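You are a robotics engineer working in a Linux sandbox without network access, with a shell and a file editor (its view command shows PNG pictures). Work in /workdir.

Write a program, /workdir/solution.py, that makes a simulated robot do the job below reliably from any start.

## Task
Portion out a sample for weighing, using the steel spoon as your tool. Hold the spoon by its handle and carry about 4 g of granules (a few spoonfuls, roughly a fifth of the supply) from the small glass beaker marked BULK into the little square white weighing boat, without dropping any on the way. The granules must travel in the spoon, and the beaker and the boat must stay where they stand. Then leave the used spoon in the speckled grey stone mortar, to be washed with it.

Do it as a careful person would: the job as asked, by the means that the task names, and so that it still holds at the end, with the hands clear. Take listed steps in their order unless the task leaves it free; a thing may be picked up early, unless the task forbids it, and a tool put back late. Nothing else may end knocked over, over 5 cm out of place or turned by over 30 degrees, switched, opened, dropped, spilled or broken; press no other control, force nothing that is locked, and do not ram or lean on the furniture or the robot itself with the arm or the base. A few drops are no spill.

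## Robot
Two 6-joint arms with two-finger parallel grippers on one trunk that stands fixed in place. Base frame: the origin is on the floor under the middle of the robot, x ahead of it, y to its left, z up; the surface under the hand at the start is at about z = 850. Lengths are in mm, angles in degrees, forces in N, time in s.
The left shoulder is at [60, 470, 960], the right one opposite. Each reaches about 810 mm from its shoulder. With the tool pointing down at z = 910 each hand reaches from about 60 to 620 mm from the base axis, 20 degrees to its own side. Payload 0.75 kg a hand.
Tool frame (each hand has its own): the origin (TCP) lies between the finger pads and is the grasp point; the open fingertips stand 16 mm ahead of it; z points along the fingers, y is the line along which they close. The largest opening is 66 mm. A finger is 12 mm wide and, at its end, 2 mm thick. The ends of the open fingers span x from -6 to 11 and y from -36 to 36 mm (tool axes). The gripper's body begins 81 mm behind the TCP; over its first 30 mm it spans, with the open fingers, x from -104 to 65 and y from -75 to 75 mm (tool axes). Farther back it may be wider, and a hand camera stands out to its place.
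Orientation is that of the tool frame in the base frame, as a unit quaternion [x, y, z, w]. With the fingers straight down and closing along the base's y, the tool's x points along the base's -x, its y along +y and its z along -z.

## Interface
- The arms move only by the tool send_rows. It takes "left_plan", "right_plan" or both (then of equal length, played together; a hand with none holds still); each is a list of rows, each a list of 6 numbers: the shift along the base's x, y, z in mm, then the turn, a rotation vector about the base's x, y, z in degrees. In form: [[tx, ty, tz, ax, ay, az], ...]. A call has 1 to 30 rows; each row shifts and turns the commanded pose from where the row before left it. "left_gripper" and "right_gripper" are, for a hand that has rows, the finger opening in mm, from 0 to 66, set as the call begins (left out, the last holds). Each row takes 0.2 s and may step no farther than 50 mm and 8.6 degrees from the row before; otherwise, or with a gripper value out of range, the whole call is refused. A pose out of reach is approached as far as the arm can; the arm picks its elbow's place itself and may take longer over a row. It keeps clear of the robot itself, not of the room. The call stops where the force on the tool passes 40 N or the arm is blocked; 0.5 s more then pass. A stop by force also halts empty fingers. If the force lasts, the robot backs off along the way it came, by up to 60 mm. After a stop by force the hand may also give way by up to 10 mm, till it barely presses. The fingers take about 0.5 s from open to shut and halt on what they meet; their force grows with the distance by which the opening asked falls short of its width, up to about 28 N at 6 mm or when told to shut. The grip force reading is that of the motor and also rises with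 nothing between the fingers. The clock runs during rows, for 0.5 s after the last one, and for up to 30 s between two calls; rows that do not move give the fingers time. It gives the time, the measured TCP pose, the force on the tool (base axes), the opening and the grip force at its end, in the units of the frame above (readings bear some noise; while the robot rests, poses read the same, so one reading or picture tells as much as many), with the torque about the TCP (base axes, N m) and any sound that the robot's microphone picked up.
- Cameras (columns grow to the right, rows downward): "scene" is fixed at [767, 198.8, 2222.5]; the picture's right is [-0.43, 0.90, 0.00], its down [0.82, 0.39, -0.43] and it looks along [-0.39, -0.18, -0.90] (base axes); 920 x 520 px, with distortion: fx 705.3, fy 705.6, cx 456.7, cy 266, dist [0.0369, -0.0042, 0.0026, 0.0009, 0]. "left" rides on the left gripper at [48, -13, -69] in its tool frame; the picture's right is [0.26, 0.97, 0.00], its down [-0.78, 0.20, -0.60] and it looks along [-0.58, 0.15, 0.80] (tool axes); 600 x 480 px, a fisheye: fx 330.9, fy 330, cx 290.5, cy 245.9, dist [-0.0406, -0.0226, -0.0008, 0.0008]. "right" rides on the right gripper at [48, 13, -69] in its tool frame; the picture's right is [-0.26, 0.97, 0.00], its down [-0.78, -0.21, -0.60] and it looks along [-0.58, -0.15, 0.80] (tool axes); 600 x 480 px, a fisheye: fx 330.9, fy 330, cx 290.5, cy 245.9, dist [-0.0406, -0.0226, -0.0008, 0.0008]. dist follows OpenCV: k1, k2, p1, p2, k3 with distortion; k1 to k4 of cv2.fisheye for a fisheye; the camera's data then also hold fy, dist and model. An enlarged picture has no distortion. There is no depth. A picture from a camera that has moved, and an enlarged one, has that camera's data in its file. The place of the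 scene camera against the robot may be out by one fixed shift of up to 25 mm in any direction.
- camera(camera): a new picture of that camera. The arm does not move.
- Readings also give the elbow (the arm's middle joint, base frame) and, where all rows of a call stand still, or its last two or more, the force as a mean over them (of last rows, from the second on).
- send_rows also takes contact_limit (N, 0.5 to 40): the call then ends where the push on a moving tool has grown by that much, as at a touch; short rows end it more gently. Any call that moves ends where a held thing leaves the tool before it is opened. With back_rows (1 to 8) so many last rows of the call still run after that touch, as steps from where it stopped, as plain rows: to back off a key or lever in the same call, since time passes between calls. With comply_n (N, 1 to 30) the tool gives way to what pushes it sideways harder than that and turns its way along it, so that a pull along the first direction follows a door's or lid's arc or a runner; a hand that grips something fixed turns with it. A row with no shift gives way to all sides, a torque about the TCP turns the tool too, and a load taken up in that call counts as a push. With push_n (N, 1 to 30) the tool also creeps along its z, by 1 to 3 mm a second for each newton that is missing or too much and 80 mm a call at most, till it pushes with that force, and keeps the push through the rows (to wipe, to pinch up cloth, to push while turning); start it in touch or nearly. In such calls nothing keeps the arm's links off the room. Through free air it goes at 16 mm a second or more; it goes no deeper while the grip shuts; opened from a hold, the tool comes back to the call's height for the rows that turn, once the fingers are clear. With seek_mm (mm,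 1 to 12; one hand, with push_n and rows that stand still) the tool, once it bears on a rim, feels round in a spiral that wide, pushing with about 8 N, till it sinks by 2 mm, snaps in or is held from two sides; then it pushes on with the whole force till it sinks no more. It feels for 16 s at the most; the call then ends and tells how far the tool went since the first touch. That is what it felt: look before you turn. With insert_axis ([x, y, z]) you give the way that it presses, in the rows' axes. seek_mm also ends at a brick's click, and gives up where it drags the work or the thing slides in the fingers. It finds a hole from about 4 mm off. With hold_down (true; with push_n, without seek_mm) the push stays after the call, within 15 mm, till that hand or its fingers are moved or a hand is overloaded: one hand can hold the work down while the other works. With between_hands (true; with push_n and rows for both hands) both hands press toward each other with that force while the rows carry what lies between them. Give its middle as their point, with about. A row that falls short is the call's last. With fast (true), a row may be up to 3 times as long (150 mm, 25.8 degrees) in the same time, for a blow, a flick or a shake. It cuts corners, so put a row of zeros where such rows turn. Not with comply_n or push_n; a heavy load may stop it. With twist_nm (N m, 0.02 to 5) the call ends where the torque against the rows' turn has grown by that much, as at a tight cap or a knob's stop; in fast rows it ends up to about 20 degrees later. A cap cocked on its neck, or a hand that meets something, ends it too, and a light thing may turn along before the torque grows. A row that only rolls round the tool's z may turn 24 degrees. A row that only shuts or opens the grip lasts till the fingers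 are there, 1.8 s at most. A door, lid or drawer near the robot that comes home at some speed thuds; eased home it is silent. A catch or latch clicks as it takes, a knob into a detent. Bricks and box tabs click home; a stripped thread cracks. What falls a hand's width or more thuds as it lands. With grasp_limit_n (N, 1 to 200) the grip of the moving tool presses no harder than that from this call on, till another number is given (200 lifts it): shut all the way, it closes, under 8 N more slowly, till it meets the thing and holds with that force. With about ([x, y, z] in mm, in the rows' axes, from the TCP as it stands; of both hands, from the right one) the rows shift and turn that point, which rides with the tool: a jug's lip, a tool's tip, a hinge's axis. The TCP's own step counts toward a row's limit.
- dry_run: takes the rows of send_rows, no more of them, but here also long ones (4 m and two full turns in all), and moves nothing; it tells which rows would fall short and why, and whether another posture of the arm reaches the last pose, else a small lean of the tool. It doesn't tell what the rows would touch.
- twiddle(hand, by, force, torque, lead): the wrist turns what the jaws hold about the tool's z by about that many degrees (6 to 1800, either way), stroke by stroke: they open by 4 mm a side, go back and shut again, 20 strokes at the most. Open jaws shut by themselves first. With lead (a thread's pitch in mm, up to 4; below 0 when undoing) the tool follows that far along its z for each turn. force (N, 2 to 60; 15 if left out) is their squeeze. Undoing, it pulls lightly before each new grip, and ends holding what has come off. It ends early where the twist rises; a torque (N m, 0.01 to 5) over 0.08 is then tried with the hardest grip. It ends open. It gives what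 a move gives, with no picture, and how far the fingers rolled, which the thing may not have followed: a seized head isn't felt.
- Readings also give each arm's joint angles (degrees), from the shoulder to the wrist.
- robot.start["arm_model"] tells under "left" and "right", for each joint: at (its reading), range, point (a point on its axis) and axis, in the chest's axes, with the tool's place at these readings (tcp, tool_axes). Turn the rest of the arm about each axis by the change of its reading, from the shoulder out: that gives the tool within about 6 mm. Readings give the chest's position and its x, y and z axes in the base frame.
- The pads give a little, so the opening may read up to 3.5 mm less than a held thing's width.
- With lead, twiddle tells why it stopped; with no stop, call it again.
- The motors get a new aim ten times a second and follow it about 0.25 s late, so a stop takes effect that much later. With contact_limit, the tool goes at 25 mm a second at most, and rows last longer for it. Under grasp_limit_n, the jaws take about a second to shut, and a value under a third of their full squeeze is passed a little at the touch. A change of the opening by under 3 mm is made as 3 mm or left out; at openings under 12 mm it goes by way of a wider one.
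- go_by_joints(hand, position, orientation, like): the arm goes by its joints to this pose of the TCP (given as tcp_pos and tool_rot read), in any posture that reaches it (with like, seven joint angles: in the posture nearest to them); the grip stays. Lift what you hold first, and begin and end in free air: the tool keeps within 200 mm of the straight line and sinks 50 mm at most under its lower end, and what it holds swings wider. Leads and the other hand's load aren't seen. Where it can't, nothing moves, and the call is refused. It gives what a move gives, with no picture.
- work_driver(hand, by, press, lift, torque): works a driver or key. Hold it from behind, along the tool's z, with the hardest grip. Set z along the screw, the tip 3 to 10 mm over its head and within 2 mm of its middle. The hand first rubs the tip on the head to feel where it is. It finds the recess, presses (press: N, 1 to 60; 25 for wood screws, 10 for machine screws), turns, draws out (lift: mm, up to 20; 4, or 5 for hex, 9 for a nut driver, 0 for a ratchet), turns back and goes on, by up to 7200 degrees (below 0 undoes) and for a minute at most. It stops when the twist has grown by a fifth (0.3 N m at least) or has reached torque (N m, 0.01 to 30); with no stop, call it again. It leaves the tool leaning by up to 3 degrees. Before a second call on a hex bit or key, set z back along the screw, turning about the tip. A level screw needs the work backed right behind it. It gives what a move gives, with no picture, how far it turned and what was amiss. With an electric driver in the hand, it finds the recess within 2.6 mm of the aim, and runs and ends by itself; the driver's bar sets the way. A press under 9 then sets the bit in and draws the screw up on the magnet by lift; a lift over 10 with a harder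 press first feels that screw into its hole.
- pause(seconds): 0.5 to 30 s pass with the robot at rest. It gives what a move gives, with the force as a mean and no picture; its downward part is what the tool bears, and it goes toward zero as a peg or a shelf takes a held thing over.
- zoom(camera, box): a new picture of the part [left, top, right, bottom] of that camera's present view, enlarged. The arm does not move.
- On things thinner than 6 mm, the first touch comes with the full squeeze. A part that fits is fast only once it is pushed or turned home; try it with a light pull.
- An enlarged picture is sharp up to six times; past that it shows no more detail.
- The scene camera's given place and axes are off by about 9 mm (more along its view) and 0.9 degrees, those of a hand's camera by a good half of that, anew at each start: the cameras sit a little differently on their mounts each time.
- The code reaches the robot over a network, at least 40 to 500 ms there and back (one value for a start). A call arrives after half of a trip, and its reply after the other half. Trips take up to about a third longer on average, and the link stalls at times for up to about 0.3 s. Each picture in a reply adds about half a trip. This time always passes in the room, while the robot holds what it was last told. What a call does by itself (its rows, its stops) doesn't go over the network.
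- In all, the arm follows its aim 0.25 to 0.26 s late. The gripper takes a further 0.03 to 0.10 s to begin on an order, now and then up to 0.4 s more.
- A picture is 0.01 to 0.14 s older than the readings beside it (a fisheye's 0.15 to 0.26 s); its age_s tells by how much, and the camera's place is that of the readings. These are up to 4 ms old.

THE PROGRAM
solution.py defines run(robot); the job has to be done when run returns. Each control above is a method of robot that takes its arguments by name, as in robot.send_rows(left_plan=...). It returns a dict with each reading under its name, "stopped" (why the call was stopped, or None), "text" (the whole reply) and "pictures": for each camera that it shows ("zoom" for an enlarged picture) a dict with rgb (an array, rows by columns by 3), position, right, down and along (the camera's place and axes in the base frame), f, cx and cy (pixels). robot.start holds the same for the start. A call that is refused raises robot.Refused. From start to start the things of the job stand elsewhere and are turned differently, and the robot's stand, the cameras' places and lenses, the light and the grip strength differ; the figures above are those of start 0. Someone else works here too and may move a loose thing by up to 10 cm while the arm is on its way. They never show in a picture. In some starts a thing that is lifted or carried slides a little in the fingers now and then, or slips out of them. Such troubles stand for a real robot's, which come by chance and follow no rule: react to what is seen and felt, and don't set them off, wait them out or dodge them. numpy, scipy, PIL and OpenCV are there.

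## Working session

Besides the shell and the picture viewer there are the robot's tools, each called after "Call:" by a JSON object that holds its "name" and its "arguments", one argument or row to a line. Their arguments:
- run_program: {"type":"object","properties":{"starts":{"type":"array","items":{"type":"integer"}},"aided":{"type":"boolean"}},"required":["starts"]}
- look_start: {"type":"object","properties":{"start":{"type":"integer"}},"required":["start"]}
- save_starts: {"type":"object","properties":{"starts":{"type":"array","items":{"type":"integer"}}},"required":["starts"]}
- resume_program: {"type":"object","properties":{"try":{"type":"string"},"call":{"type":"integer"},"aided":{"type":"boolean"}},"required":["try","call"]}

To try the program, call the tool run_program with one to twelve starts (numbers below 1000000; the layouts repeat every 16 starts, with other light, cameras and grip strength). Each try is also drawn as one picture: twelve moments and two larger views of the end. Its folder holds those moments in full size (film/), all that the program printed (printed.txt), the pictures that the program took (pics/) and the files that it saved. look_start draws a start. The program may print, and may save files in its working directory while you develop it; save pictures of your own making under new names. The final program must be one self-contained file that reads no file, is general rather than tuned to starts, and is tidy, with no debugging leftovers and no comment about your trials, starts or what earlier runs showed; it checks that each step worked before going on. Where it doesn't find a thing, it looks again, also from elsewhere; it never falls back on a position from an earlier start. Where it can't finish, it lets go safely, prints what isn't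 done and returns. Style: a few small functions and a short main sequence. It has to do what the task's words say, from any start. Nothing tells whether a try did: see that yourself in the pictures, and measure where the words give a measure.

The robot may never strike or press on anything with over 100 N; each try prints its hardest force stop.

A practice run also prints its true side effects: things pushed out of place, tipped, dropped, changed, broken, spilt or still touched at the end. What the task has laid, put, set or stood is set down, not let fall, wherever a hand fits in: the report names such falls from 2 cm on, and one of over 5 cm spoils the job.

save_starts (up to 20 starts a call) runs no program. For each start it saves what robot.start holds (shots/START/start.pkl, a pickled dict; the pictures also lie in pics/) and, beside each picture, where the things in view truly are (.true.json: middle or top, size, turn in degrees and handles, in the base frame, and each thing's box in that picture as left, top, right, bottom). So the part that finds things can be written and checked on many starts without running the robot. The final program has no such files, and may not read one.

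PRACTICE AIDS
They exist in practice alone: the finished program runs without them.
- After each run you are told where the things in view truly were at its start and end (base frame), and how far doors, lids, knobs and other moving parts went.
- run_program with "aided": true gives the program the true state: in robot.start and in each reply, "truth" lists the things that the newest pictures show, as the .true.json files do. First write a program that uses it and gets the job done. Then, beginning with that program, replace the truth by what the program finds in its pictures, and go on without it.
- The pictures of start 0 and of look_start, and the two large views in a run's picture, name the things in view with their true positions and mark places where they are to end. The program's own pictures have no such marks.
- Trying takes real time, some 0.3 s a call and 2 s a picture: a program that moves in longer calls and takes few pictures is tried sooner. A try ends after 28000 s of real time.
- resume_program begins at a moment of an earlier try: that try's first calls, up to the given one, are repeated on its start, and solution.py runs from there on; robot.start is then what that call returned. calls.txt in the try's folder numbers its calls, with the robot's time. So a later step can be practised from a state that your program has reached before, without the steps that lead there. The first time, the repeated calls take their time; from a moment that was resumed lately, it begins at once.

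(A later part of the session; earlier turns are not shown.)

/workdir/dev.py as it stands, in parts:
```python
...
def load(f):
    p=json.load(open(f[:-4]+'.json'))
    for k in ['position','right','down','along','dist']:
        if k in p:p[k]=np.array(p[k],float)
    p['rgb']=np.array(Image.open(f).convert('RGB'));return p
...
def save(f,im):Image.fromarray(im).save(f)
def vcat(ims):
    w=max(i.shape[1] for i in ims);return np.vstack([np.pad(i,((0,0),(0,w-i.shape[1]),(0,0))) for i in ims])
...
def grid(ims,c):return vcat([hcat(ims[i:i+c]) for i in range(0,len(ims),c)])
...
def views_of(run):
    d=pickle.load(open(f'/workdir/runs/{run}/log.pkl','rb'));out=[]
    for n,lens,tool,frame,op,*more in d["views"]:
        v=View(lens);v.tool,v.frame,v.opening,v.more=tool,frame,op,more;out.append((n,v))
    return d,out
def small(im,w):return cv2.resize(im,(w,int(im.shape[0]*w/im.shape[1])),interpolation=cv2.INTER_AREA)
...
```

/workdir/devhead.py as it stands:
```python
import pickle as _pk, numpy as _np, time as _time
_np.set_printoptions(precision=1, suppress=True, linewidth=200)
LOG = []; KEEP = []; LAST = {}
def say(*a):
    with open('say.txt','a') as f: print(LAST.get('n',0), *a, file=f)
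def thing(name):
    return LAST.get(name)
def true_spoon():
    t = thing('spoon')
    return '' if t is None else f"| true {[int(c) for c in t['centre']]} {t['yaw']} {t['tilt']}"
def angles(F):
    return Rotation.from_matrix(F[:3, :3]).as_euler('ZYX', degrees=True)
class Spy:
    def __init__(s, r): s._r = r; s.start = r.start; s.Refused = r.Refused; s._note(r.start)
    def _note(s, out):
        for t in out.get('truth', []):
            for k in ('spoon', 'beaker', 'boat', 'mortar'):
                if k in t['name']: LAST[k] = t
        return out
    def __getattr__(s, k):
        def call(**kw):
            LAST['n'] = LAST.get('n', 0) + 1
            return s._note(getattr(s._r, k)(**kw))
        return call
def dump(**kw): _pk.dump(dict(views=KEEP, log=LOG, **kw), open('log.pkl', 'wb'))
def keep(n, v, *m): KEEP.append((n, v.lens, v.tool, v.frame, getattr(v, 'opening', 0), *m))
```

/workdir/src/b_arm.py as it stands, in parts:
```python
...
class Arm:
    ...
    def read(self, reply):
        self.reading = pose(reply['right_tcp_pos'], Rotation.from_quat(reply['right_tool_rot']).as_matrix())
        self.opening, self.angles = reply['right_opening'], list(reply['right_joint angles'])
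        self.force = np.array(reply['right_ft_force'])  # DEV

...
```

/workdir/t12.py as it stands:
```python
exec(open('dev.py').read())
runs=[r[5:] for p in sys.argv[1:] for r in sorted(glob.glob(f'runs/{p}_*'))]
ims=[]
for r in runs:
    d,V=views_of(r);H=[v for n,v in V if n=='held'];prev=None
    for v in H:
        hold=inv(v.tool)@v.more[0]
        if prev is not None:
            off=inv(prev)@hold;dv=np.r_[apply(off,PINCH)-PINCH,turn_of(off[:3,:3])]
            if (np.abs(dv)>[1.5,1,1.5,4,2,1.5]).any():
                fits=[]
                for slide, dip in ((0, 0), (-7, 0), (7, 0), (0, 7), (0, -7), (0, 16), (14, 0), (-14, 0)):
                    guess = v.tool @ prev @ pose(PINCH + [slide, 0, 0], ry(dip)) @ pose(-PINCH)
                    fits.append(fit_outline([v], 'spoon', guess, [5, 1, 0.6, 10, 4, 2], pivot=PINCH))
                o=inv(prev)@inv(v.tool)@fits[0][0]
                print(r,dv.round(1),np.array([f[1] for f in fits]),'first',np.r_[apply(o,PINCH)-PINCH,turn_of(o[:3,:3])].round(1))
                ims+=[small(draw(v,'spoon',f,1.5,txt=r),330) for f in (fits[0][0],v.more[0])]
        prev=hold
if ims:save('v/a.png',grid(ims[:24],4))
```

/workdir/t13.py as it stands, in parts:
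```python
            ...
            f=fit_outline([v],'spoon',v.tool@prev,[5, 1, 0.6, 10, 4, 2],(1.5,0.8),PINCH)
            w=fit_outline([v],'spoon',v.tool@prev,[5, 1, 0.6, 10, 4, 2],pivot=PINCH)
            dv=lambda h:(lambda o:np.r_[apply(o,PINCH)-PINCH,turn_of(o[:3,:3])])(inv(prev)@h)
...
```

```bash
cd /workdir && cat bench_pic.py when.py; python bench_pic.py 052_start130; python t12.py 052 > /tmp/o.txt; cp v/a.png v/b.png; cat /tmp/o.txt;  python bench_pic.py 052_start130; python t13.py 052
```

```text
exec(open('dev.py').read())
ims=[]
for p in sys.argv[1:]:
  for r in sorted(glob.glob(f'runs/{p}*')):
    d,V=views_of(r[5:]);v=[v for n,v in V if n=='sall'][0]
    S=strays(v,d['at'],d['z']);print(r,[(p-d['at']['boat'][:3,3]).round() for p in S])
    c=np.r_[(d['at']['boat']+d['at']['beaker'])[:2,3]/2,d['z']]
    im,P=v.from_above(c,(170,260),.7,v.rgb);im=im.copy()
    for p in S:cv2.circle(im,tuple(((p-P[0,0])[:2]/.7).astype(int)),12,(255,0,0),1)
    ims.append(im)
save('v/a.png',grid(ims,4))
exec(open('dev.py').read())
r=sys.argv[1];p=np.array([*map(float,sys.argv[2:4]),851.]);ims=[]
for f in sorted(glob.glob(f'runs/{r}/pics/*.png')):
    v=View(load(f))
    if v.sees(p[None])[0] and (p-v.frame[:3,3])@v.frame[:3,2]>0:
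        im=cv2.resize(v.from_above(p,25,.4,v.rgb)[0],(120,120));cv2.putText(im,os.path.basename(f)[:-4],(1,115),0,.4,(255,255,0));ims.append(im)
save('v/a.png',grid(ims,12))
runs/052_start130 [array([-126.,  -58.,  -14.]), array([-37., -40., -14.]), array([-24.,  32., -14.]), array([-74., 191., -14.])]
runs/052_start130 [array([-126.,  -58.,  -14.]), array([-37., -40., -14.]), array([-24.,  32., -14.]), array([-74., 191., -14.])]Traceback (most recent call last):
  File "/workdir/t12.py", line 14, in <module>
    fits.append(fit_outline([v], 'spoon', guess, [5, 1, 0.6, 10, 4, 2], pivot=PINCH))
                ~~~~~~~~~~~^^^^^^^^^^^^^^^^^^^^^^^^^^^^^^^^^^^^^^^^^^^^^^^^^^^^^^^^^
TypeError: fit_outline() missing 1 required positional argument: 'reaches'
Traceback (most recent call last):
  File "/workdir/t13.py", line 9, in <module>
    f=fit_outline([v],'spoon',v.tool@prev,[5, 1, 0.6, 10, 4, 2],(1.5,0.8),PINCH)
  File "<string>", line 79, in fit_outline
  File "<string>", line 51, in find_edges
AttributeError: 'list' object has no attribute 'project'
```

View /workdir/v/a.png

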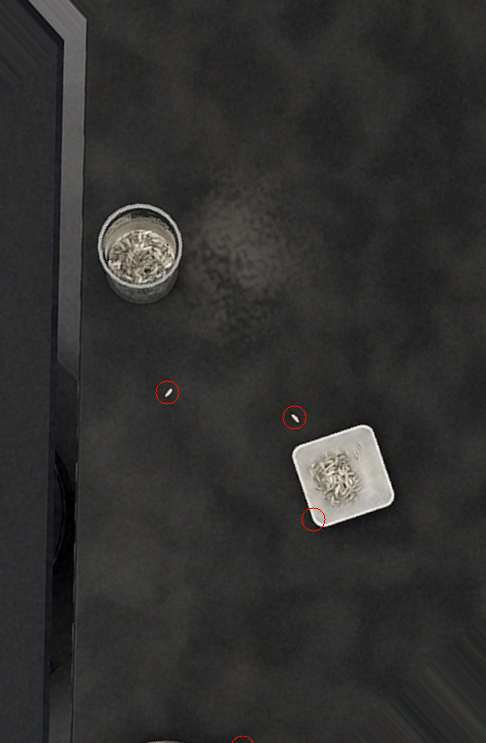

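View /workdir/v/b.png

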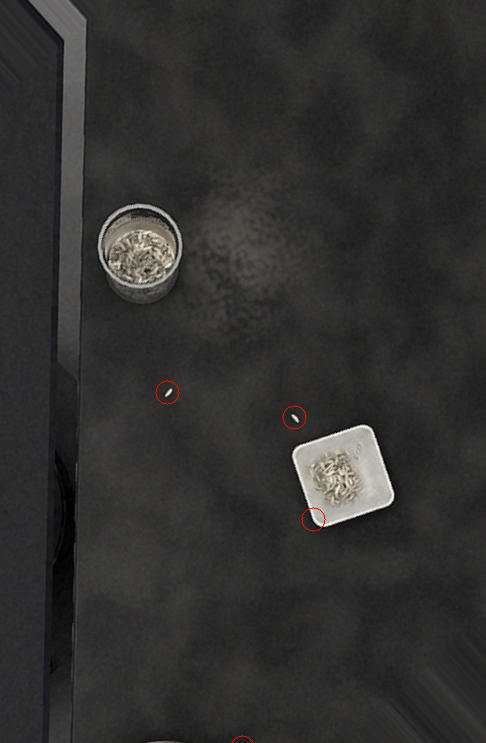

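```bash
cd /workdir && sed -i 's/fit_outline(\[v\]/fit_outline(v/g; s/\[5, 1, 0.6, 10, 4, 2\], pivot=PINCH/[5, 1, 0.6, 10, 4, 2],(5,3,1.5,.8), pivot=PINCH/; s/\[5, 1, 0.6, 10, 4, 2\],pivot=PINCH/[5, 1, 0.6, 10, 4, 2],(5,3,1.5,.8),pivot=PINCH/' t12.py t13.py; python t12.py 052; cp v/a.png v/c.png; python t13.py 052 | head -8;  python when.py 052_start130 267 -63; cp v/a.png v/b.png; python when.py 052_start130 356 -45; python - <<'E'
exec(open('dev.py').read())
save('v/a.png',vcat([np.array(Image.open(f)) for f in ('v/b.png','v/a.png')]))
d,V=views_of('052_start130');save('v/b.png',grid([small(v.rgb,300) for n,v in V if n=='held'],5))
E
grep -v "boat \|beaker " runs/052_start130/say.txt | cut -c1-110
```

```text
052_start38 [-6.2 -0.1 -0.  -0.7 -3.4 -0.6] [0.64 0.7  0.61 0.59 0.46 0.53 0.43 0.51] first [-6.2 -0.1 -0.  -1.2 -3.7 -0.6]
052_start38 [ 5.9 -0.   0.9 -0.8 -1.   1.2] [0.72 0.43 0.74 0.35 0.77 0.35 0.75 0.41] first [ 5.9 -0.   0.9 -0.8 -1.   1.2]
052_start103 0.56 0.56 [ 0.2  0.2 -0.  -0.5  0.  -0.2] [ 0.2  0.2 -0.  -0.5  0.  -0.2]
052_start16 0.58 0.62 [-0.5  0.   0.1  0.1 -0.5 -0. ] [-0.5  0.   0.1  0.1 -0.5 -0. ]
052_start38 0.61 0.64 [ 0.   0.  -0.1 -1.   0.  -0.1] [-6.2 -0.1 -0.  -0.7 -3.4 -0.6]
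052_start38 0.56 0.59 [ 0.9  0.   0.5 -7.8 -0.3 -0. ] [-0.3 -0.1  1.2 -1.5 -4.4  0.7]
052_start38 0.69 0.89 [ 1.  -0.1  0.4 -7.8 -0.4  0.1] [-0.6 -0.3  1.2 -0.7 -5.1  0.9]
052_start7 0.6 0.66 [-1.   0.  -0.3  0.9 -0.4  0.1] [-1.   0.1 -0.4  1.  -0.4  0.1]
052_start7 0.58 0.59 [ 0.   0.1 -0.2 -0.7 -0.2 -0.1] [ 0.   0.1 -0.2 -0.7 -0.2 -0.1]
78 [[0.56 0.59 0.67 0.79 0.87]
22 calibration 17 [ 0.  -0.   0.  -1.9  0.1 -0. ] [-1.4 -1.2 -3.1] [ 247.2 -158.1  921.8] [392.8  -5.4 865.3] 
29 grams 0.0 [0. 0. 0.] reach 21.8
34 lying [ 409.9 -254.6  858.6] [-123.9    0.    -1.7] 0.95 | true [407, -250, 857] -123.0 0
37 lying [ 408.6 -255.1  858.7] [-124.    -0.    -1.9] 0.95 | true [407, -250, 857] -123.0 0
44 touch -1 [0.  0.7 0.3] None [17.1 13.4 -1.9]
45 shut (54, 0, 0) 5.9 [-0.2  1.1  0.5] | true [406, -249, 857] -123.0 0
48 held 0 0.95 open 5.9 pinch [ 0.3  1.4 13.2] [-0.6 -1.1 -0.5] mid [ 406.6 -254.7  914.9] [-124.8   -1.2   -1
48 plan (110, 0) (110, 0, 80, -90) [16.1 16.  16.9] 55 74
51 held -14 0.66 open 5.9 pinch [ 0.4  1.4 13.3] [-0.7 -1.1  0.1] mid [ 263.9 -208.3  948.6] [109.6   0.4   0.
59 misses [-0.6  1.8 -0.2] [-2.5  1.  -1.1] [-0.1 -0.4 -1.8] [ 0.3  0.1 -1.5] [ 0.2  0.4 -0.8]
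63 pushed 2.9 expected 0.0
65 held 0 0.88 open 5.9 pinch [ 0.2  1.4 13.2] [-0.6 -1.   0.6] mid [410.9 -56.1 950.3] [109.8   0.2   0.8] | 
71 over 108.0
78 grams 1.77 [-5.4 -1.7  0. ] reach 21.0
79 held 0 0.9 open 5.9 pinch [ 0.   1.5 13.1] [-0.5 -0.8  1.2] mid [332.4 -12.7 961.7] [74.5 10.8  0.7] | true
79 plan (110, 0) (110, 0, 80, -90) [16.1 15.9 16.9] 56 76
82 held -14 0.66 open 5.9 pinch [-0.2  1.4 13.3] [-0.5 -0.9  0.7] mid [ 263.5 -207.6  952.3] [110.    0.1  -0.
91 misses [-0.1 -0.2 -0.3] [0.2 0.8 0. ] [ 0.5 -0.2 -0.5] [ 0.2  0.6 -0.5] [-1.4  1.2 -0.9]
95 pushed 2.9 expected 2.77
97 held 0 0.79 open 5.9 pinch [-0.3  1.4 13.3] [-0.5 -0.9  1.8] mid [416.3 -57.4 952.6] [109.9   0.4   1. ] | 
103 over 108.0
110 grams 2.63 [-2.6 -0.9  0. ] reach 20.5
111 held 0 0.92 open 5.9 pinch [-0.4  1.5 13.2] [-0.4 -0.5  2.4] mid [328.2 -14.  959.5] [74.8 11.1  2.1] | tr
111 plan (100, 0) (100, 0, 80, -90) [15.8 16.4 16.5] 57 74
114 held -14 0.6 open 5.9 pinch [-0.6  1.4 13.3] [-0.4 -0.6  1.9] mid [ 256.5 -206.1  951.3] [99.9 -0.  -0.6] 
125 misses [ 0.6 -0.1 -0.8] [-1.8 -1.  -0.6] [0.3 0.9 0.4] [ 0.4  0.7 -0.7] [-0.6 -0.7 -1. ]
129 pushed 2.4 expected 3.49
131 held -14 0.7 open 6.2 pinch [-0.6  1.5 13.2] [ 0.1 -0.2  2. ] mid [406.4 -58.1 951.8] [100.5   0.3   0. ] 
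137 over 107.0
144 grams 3.45 [-3.4  0.6  0. ] reach 20.5
145 held 0 0.9 open 5.9 pinch [-1.   1.6 12.9] [0.2 0.1 3. ] mid [329.2 -15.4 961.2] [75.4 11.4  2.8] | true [
145 plan (110, 0) (100, 0, 80, -90) [16.2 16.3 16.8] 56 75
148 held -14 0.67 open 5.9 pinch [-1.3  1.5 13. ] [ 0.2 -0.   2.4] mid [ 263.9 -202.   951.5] [109.7  -0.3  -0
157 misses [-0.6  0.5 -0.5] [-0.8 -0.1  0.9] [ 0.7 -1.   0.7] [0.5 0.2 1.4] [-1.3  1.3 -1.2]
161 pushed 0.8 expected 4.27
163 held 0 0.76 open 5.9 pinch [-1.1  1.5 13.2] [0.1 0.  2.3] mid [407.6 -57.6 952.1] [100.1  -0.1  -0.1] | tr
169 over 107.0
176 grams 3.77 [-3.5  0.5  0. ] reach 20.7
177 held 0 0.92 open 5.9 pinch [-1.7  1.6 13. ] [0.2 0.3 2.7] mid [329.6 -15.  958.6] [75.2 12.1  2.7] | true 
179 mortar [ 7.2  8.  -0.3] 0.93 [267.0, 246.0, 895.0]
179 mortar way 345 (110, 64, -90, 0) [85.  22.1 16.2]
179 tip over 14.647678158967373
185 inside [2.1 1.  1.7] | true [283, 217, 937] 111.0 90
186 open | true [292, 218, 928] 123.0 55
188 left | true [291, 218, 928] 123.0 53 [267.0, 246.0, 895.0]
191 changed 968
```

View /workdir/v/a.png

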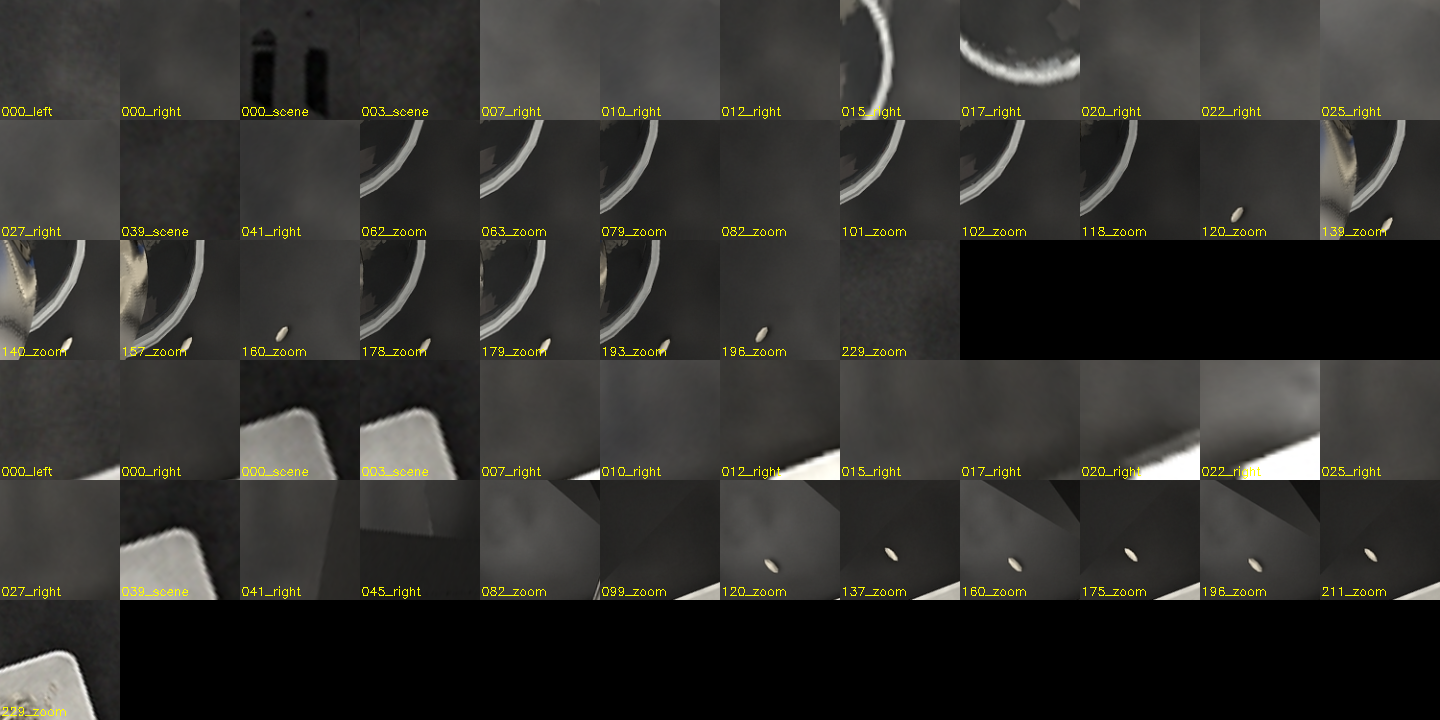

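View /workdir/v/b.png

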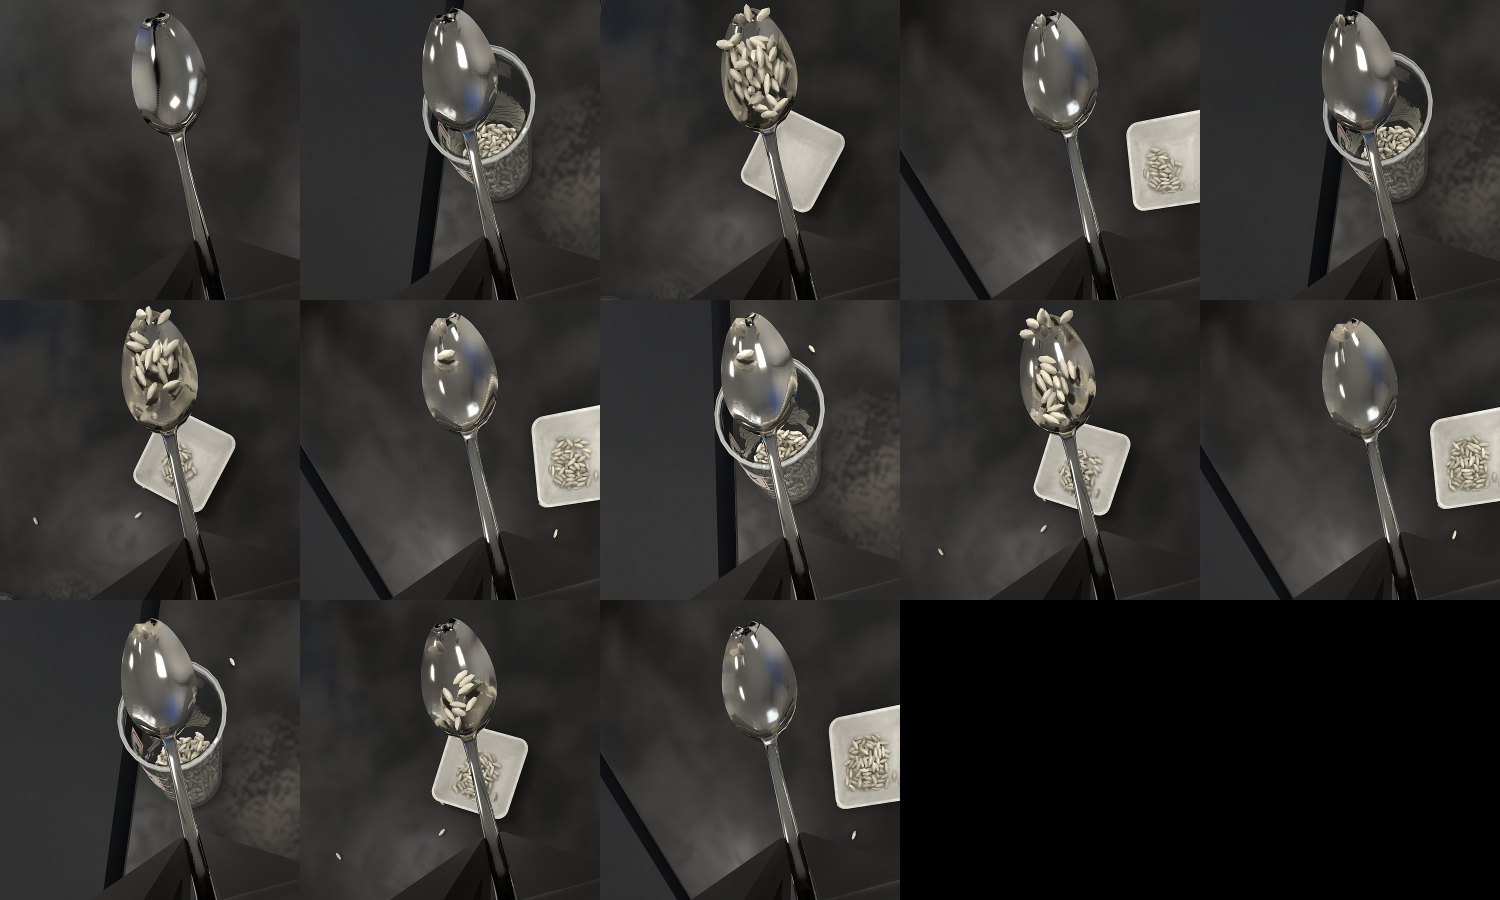

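```bash
cd /workdir && cat mk.py b0.py b1.py tips.py; for r in 036 037 038 039 040 041 042 043 044 045 047 048; do echo "== $r"; diff <(sed -n '/^DUMP/,$p' runs/${r}_*/solution.py) /dev/null | cut -c1-220 | head -24; done 2>/dev/null | head -150
```

```text
# mk.py RUN HELD_INDEX body.py : experiment from a resumed moment
exec(open('dev.py').read())
r,k,body=sys.argv[1],int(sys.argv[2]),sys.argv[3]
d,V=views_of(r)
loads=[i for i,(n,v) in enumerate(V) if n=='held' and i+1<len(V) and V[i+1][0]=='boat']
i=loads[k];v=V[i][1];b=V[i+1][1].more[0];bk=[w for n,w in V[:i] if n=='beaker'][-1].more[0]
L=[l for l in open(f'runs/{r}/say.txt') if 'calibration' in l][-1];import re
zero=[float(x) for x in re.findall(r'\[(.*?)\]',L)[0].split()]
flat=lambda F:pose(F[:3,3],rz(azimuth(F[:3,0]))).tolist()
open('x.py','w').write(f'''
def setup(robot):
    arm,bench=Arm(robot),Bench(robot)
    arm.zero=np.array({zero});arm.mount=np.array({(inv(v.tool)@v.frame).tolist()});arm.hold=np.array({(inv(v.tool)@v.more[0]).tolist()})
    bench.z={d['z']};bench.at=dict(boat=np.array({flat(b)}),beaker=np.array({flat(bk)}),mortar=np.array({d['at']['mortar'].tolist()}))
    arm.goal=arm.q;arm.command=arm.aim_for(arm.q);arm.stay();return arm,bench
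SH=[]
def shot(arm,txt):
    v=arm.look(apply(arm.tool@arm.hold,[-40,0,0]),45);c=v.project(apply(v.tool@arm.hold,[-18,0,0])).astype(int);im=cv2.resize(np.pad(v.rgb,((150,150),(150,150),(0,0)))[c[1]+40:c[1]+280,c[0]+30:c[0]+270],(250,250));cv2.putText(im,txt,(1,245),0,.5,(255,255,0));SH.append(im)
def done(arm,bench):
    from PIL import Image
    v=bench.overhead((bench.at['boat']+bench.at['beaker'])[:3,3]/2,200);SH.append(cv2.resize(v.rgb,(250,250)));Image.fromarray(v.rgb).save('scene.png')
    while len(SH)%6:SH.append(SH[0]*0)
    Image.fromarray(np.vstack([np.hstack(SH[i:i+6]) for i in range(0,len(SH),6)])).save('shots.png')
'''+open(body).read())
os.system('python build.py dev x.py')
def begin(robot):
    if 'right' not in robot.start['pictures']:robot.start['pictures']={**robot.camera(camera='right')['pictures'],**robot.camera(camera='scene')['pictures']}
    if 'scene' not in robot.start['pictures']:robot.start['pictures'].update(robot.camera(camera='scene')['pictures'])
    return setup(robot)
def begin(robot):
    if 'right' not in robot.start['pictures']:robot.start['pictures']={**robot.camera(camera='right')['pictures'],**robot.camera(camera='scene')['pictures']}
    if 'scene' not in robot.start['pictures']:robot.start['pictures'].update(robot.camera(camera='scene')['pictures'])
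    return setup(robot)
def run(robot):
    arm,bench=begin(robot)
    shot(arm,'start')
    S=arm.tool@arm.hold
    for i in range(5):robot.pause(seconds=1.5);shot(arm,'wait')
    for ax,amp in ((0,5),(1,5),(2,8),(0,10),(1,10)):
        arm.play([inverse(pose(S[:3,ax]*amp*k)@S@inv(arm.hold)) for k in (1,-1,1,-1,1,-1,0)],rest=2);shot(arm,f'shake{ax} {amp}')
    done(arm,bench)
exec(open('dev.py').read())
def tips(runs,loaded,w=96):
    ims=[]
    for r in runs:
        d,V=views_of(r[5:]);poured=False
        for i,(n,v) in enumerate(V):
            if n=='boat':poured=True
            if n!='held':continue
            isload=i+1<len(V) and V[i+1][0]=='boat'
            isafter=poured and V[i-1][0]=='count'
            if (isload if loaded else isafter):
                S=v.more[0];c=v.project(apply(S,[-12,0,0])).astype(int)
                im=cv2.resize(np.pad(v.rgb,((120,120),(120,120),(0,0)))[c[1]+120-90:c[1]+120+110,c[0]+120-100:c[0]+120+100],(w,w),interpolation=cv2.INTER_AREA)
                cv2.putText(im,r.split('start')[1],(1,w-3),0,.35,(255,255,0));ims.append(im)
    return ims
if __name__=='__main__':
    runs=[r for p in sys.argv[2:] for r in sorted(glob.glob(f'runs/{p}*'))]
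    ims=tips(runs,sys.argv[1]=='1',110);print(len(ims));save('v/a.png',grid(ims,16))
== 036
== 037
1,8d0
< DUMP=False
< def run(robot):
<     from PIL import Image
<     robot.send_rows(right_plan=[[0,0,40,0,0,0]]*2)
<     robot.go_by_joints(hand='right',position=[250,-560,1130],orientation=Rotation.from_matrix(pointing(155,54)).as_quat().tolist())
<     v=View(robot.camera(camera='scene')['pictures']['scene'])
<     z=enlarged(robot,'scene',v,np.array([390,-170,850.]),200)
<     Image.fromarray(z.from_above(np.array([390,-170,850.]),170,.7,z.rgb)[0]).save('x.png')
== 038
1,8d0
< DUMP=False
< def run(robot):
<     from PIL import Image
<     robot.send_rows(right_plan=[[0,0,40,0,0,0]]*2)
<     robot.go_by_joints(hand='right',position=[250,-560,1130],orientation=Rotation.from_matrix(pointing(155,54)).as_quat().tolist())
<     v=View(robot.camera(camera='scene')['pictures']['scene'])
<     z=enlarged(robot,'scene',v,np.array([390,-170,850.]),200)
<     Image.fromarray(z.from_above(np.array([390,-170,850.]),170,.7,z.rgb)[0]).save('x.png')
== 039
1,8d0
< DUMP=False
< def run(robot):
<     from PIL import Image
<     robot.send_rows(right_plan=[[0,0,40,0,0,0]]*2)
<     robot.go_by_joints(hand='right',position=[250,-560,1130],orientation=Rotation.from_matrix(pointing(155,90)).as_quat().tolist())
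<     v=View(robot.camera(camera='scene')['pictures']['scene'])
<     z=enlarged(robot,'scene',v,np.array([390,-170,850.]),200)
<     Image.fromarray(z.from_above(np.array([390,-170,850.]),170,.7,z.rgb)[0]).save('x.png')
== 040
1,8d0
< DUMP=False
< def run(robot):
<     from PIL import Image
<     robot.send_rows(right_plan=[[0,0,40,0,0,0]]*2)
<     robot.go_by_joints(hand='right',position=[250,-560,1130],orientation=Rotation.from_matrix(pointing(155,90)).as_quat().tolist())
<     v=View(robot.camera(camera='scene')['pictures']['scene'])
<     z=enlarged(robot,'scene',v,np.array([390,-170,850.]),200)
<     Image.fromarray(z.from_above(np.array([390,-170,850.]),170,.7,z.rgb)[0]).save('x.png')
== 041
1,8d0
< DUMP=False
< def run(robot):
<     from PIL import Image
<     robot.send_rows(right_plan=[[0,0,40,0,0,0]]*2)
<     robot.go_by_joints(hand='right',position=[250,-560,1130],orientation=Rotation.from_matrix(pointing(155,90)).as_quat().tolist())
<     v=View(robot.camera(camera='scene')['pictures']['scene'])
<     z=enlarged(robot,'scene',v,np.array([390,-170,850.]),200)
<     Image.fromarray(z.from_above(np.array([390,-170,850.]),170,.7,z.rgb)[0]).save('x.png')
== 042
1,8d0
< DUMP=False
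< def run(robot):
<     from PIL import Image
<     robot.send_rows(right_plan=[[0,0,40,0,0,0]]*2)
<     robot.go_by_joints(hand='right',position=[250,-560,1130],orientation=Rotation.from_matrix(pointing(155,90)).as_quat().tolist())
<     v=View(robot.camera(camera='scene')['pictures']['scene'])
<     z=enlarged(robot,'scene',v,np.array([390,-170,850.]),200)
<     Image.fromarray(z.from_above(np.array([390,-170,850.]),170,.7,z.rgb)[0]).save('x.png')
== 043
1,10d0
< DUMP=False
< def run(robot):
<     from PIL import Image
<     r=View(robot.camera(camera='right')['pictures']['right'])
<     a=enlarged(robot,'right',r,np.array([436,-68,900.]),50).rgb
<     v=View(robot.camera(camera='scene')['pictures']['scene'])
<     z=enlarged(robot,'scene',v,np.array([390,-170,850.]),200)
<     b=z.from_above(np.array([390,-170,850.]),170,.7,z.rgb)[0]
<     Image.fromarray(np.vstack([cv2.resize(i,(480,480)) for i in (a,b)])).save('x.png')
<     print(robot.start['right_ft_force'],robot.start['right_opening'])
== 044
1,10d0
< DUMP=False
< def run(robot):
<     from PIL import Image
<     r=View(robot.camera(camera='right')['pictures']['right'])
<     a=enlarged(robot,'right',r,np.array([436,-68,900.]),50).rgb
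<     v=View(robot.camera(camera='scene')['pictures']['scene'])
<     z=enlarged(robot,'scene',v,np.array([390,-170,850.]),200)
<     b=z.from_above(np.array([390,-170,850.]),170,.7,z.rgb)[0]
<     Image.fromarray(np.vstack([cv2.resize(i,(480,480)) for i in (a,b)])).save('x.png')
<     print(robot.start['right_ft_force'],robot.start['right_opening'])
== 045
1,10d0
< DUMP=False
< def run(robot):
<     from PIL import Image
<     r=View(robot.camera(camera='right')['pictures']['right'])
<     a=enlarged(robot,'right',r,np.array([436,-68,900.]),50).rgb
<     v=View(robot.camera(camera='scene')['pictures']['scene'])
<     z=enlarged(robot,'scene',v,np.array([390,-170,850.]),200)
<     b=z.from_above(np.array([390,-170,850.]),170,.7,z.rgb)[0]
<     Image.fromarray(np.vstack([cv2.resize(i,(480,480)) for i in (a,b)])).save('x.png')
<     print(robot.start['right_ft_force'],robot.start['right_opening'])
== 047
1,32d0
< DUMP=False
< 
< def setup(robot):
<     arm,bench=Arm(robot),Bench(robot)
<     arm.zero=np.array([0.0, 0.1, 0.0, -1.9, 0.1, -0.1]);arm.mount=np.array([[-0.2548076574932149, -0.7743084313754472, -0.5792574147618877, 45.94871221298365], [0.9670295218690984, -0.20583131231373547, -0.150017724005
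<     bench.z=848.312975516901;bench.at=dict(boat=np.array([[0.3506077560848728, -0.9365223976889876, 0.0, 392.36465289207683], [0.9365223976889876, 0.3506077560848728, 0.0, -5.340319088683392], [0.0, 0.0, 1.0, 862.69289
<     arm.goal=arm.q;arm.command=arm.aim_for(arm.q);arm.stay();return arm,bench
< SH=[]
< def shot(arm,txt):
<     v=arm.look(apply(arm.tool@arm.hold,[-40,0,0]),45);c=v.project(apply(v.tool@arm.hold,[-18,0,0])).astype(int);im=cv2.resize(np.pad(v.rgb,((150,150),(150,150),(0,0)))[c[1]+40:c[1]+280,c[0]+30:c[0]+270],(250,250));cv2.
< def done(arm,bench):
<     from PIL import Image
<     v=bench.overhead((bench.at['boat']+bench.at['beaker'])[:3,3]/2,200);SH.append(cv2.resize(v.rgb,(250,250)));Image.fromarray(v.rgb).save('scene.png')
<     while len(SH)%6:SH.append(SH[0]*0)
<     Image.fromarray(np.vstack([np.hstack(SH[i:i+6]) for i in range(0,len(SH),6)])).save('shots.png')
< def begin(robot):
<     if 'right' not in robot.start['pictures']:robot.start['pictures']={**robot.camera(camera='right')['pictures'],**robot.camera(camera='scene')['pictures']}
<     if 'scene' not in robot.start['pictures']:robot.start['pictures'].update(robot.camera(camera='scene')['pictures'])
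<     return setup(robot)
< def run(robot):
<     arm,bench=begin(robot)
<     shot(arm,'start')
<     S=arm.tool@arm.hold
== 048
1,27d0
< DUMP=False
< 
< def setup(robot):
<     arm,bench=Arm(robot),Bench(robot)
<     arm.zero=np.array([0.0, 0.1, 0.0, -1.9, 0.1, -0.1]);arm.mount=np.array([[-0.25480765749321493, -0.7743084313754471, -0.5792574147618877, 45.94871221298348], [0.9670295218690983, -0.20583131231373536, -0.15001772400
<     bench.z=848.312975516901;bench.at=dict(boat=np.array([[0.3533342898981546, -0.9354971296493468, 0.0, 392.3062303697475], [0.9354971296493468, 0.3533342898981546, 0.0, -5.242308825110162], [0.0, 0.0, 1.0, 862.549536
<     arm.goal=arm.q;arm.command=arm.aim_for(arm.q);arm.stay();return arm,bench
< SH=[]
< def shot(arm,txt):
<     v=arm.look(apply(arm.tool@arm.hold,[-40,0,0]),45);c=v.project(apply(v.tool@arm.hold,[-18,0,0])).astype(int);im=cv2.resize(np.pad(v.rgb,((150,150),(150,150),(0,0)))[c[1]+40:c[1]+280,c[0]+30:c[0]+270],(250,250));cv2.
< def done(arm,bench):
<     from PIL import Image
<     v=bench.overhead((bench.at['boat']+bench.at['beaker'])[:3,3]/2,200);SH.append(cv2.resize(v.rgb,(250,250)));Image.fromarray(v.rgb).save('scene.png')
<     while len(SH)%6:SH.append(SH[0]*0)
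<     Image.fromarray(np.vstack([np.hstack(SH[i:i+6]) for i in range(0,len(SH),6)])).save('shots.png')
< def begin(robot):
<     if 'right' not in robot.start['pictures']:robot.start['pictures']={**robot.camera(camera='right')['pictures'],**robot.camera(camera='scene')['pictures']}
<     if 'scene' not in robot.start['pictures']:robot.start['pictures'].update(robot.camera(camera='scene')['pictures'])
<     return setup(robot)
< def run(robot):
<     arm,bench=begin(robot)
<     shot(arm,'start')
<     S=arm.tool@arm.hold
```

```bash
cd /workdir && sed -n '/^def run(robot)/,$p' runs/048_start130/solution.py | tail -14 | cut -c1-250; ls runs/047_start130 runs/048_start130; python - <<'E'
exec(open('dev.py').read())
save('v/b.png',vcat([np.array(Image.open(f'runs/{r}_start130/shots.png')) for r in ('047','048')]))
E
python tips.py 1 050 051 052
```

```text
    while len(SH)%6:SH.append(SH[0]*0)
    Image.fromarray(np.vstack([np.hstack(SH[i:i+6]) for i in range(0,len(SH),6)])).save('shots.png')
def begin(robot):
    if 'right' not in robot.start['pictures']:robot.start['pictures']={**robot.camera(camera='right')['pictures'],**robot.camera(camera='scene')['pictures']}
    if 'scene' not in robot.start['pictures']:robot.start['pictures'].update(robot.camera(camera='scene')['pictures'])
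    return setup(robot)
def run(robot):
    arm,bench=begin(robot)
    shot(arm,'start')
    S=arm.tool@arm.hold
    for i in range(5):robot.pause(seconds=1.5);shot(arm,'wait')
    for ax,amp in ((0,5),(1,5),(2,8),(0,10),(1,10)):
        arm.play([inverse(pose(S[:3,ax]*amp*k)@S@inv(arm.hold)) for k in (1,-1,1,-1,1,-1,0)],rest=2);shot(arm,f'shake{ax} {amp}')
    done(arm,bench)
runs/047_start130:
calls.txt
film
film.png
pics
printed.txt
scene.png
shots.png
solution.py

runs/048_start130:
calls.txt
film
film.png
pics
printed.txt
scene.png
shots.png
solution.pyTraceback (most recent call last):
  File "/workdir/tips.py", line 18, in <module>
    ims=tips(runs,sys.argv[1]=='1',110);print(len(ims));save('v/a.png',grid(ims,16))
  File "/workdir/tips.py", line 5, in tips
    d,V=views_of(r[5:]);poured=False
        ~~~~~~~~^^^^^^^
  File "<string>", line 31, in views_of
FileNotFoundError: [Errno 2] No such file or directory: '/workdir/runs/051_start7/log.pkl'
```

View /workdir/v/b.png

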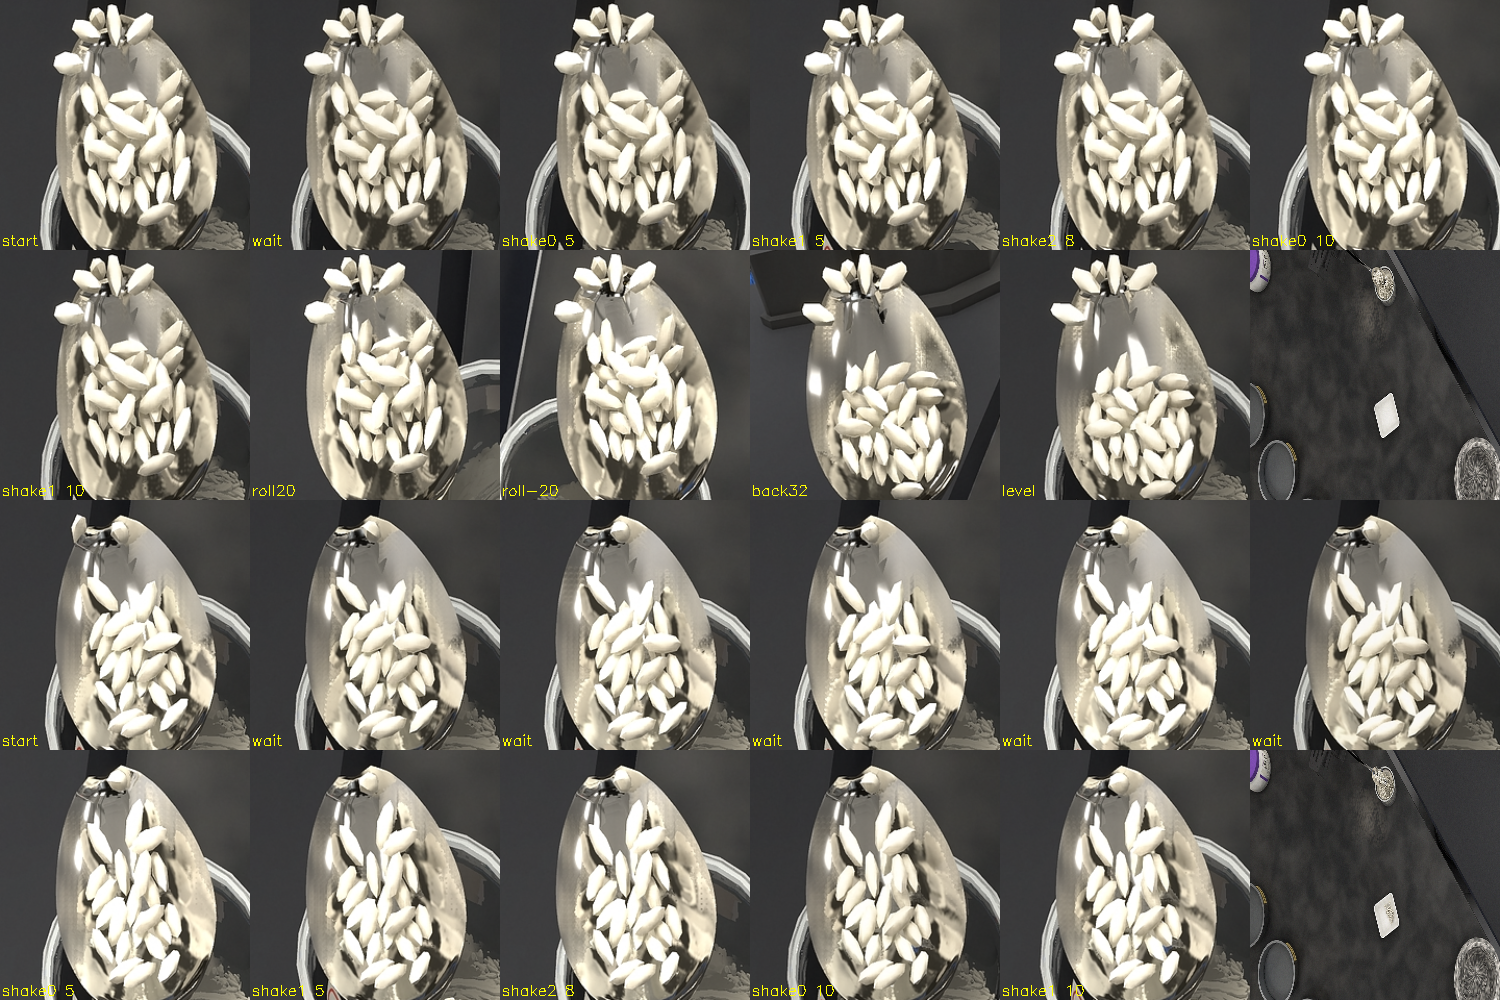

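View /workdir/v/a.png

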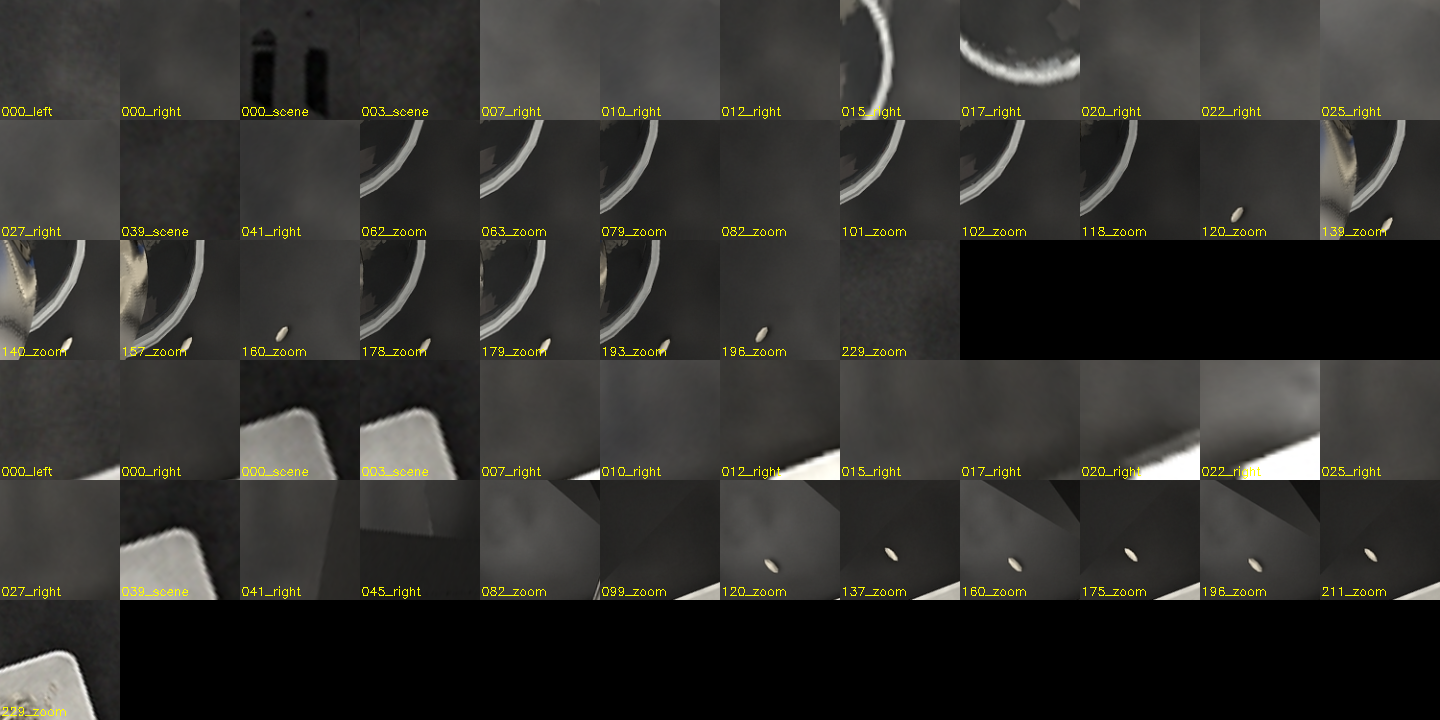

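```bash
cd /workdir && sed -n 84,98p runs/052_start130/calls.txt | cut -c1-200; python - <<'E'
exec(open('dev.py').read())
fs=[f'runs/052_start130/pics/{k}_zoom.png' for k in ('079','082','118','120','157','160')]
save('v/a.png',grid([load(f)['rgb'] for f in fs],3))
d=pickle.load(open('runs/052_start130/log.pkl','rb'))
E
```

```text
84 164.6 s send_rows
85 165.3 s send_rows
86 165.4 s zoom
87 167.9 s send_rows
88 169.4 s send_rows
89 170.6 s send_rows
90 172.8 s send_rows
91 175.7 s send_rows
92 178.7 s send_rows
93 185.1 s send_rows
94 188.1 s send_rows
95 188.1 s zoom
96 193.6 s send_rows
97 193.7 s zoom
98 193.8 s zoom
```

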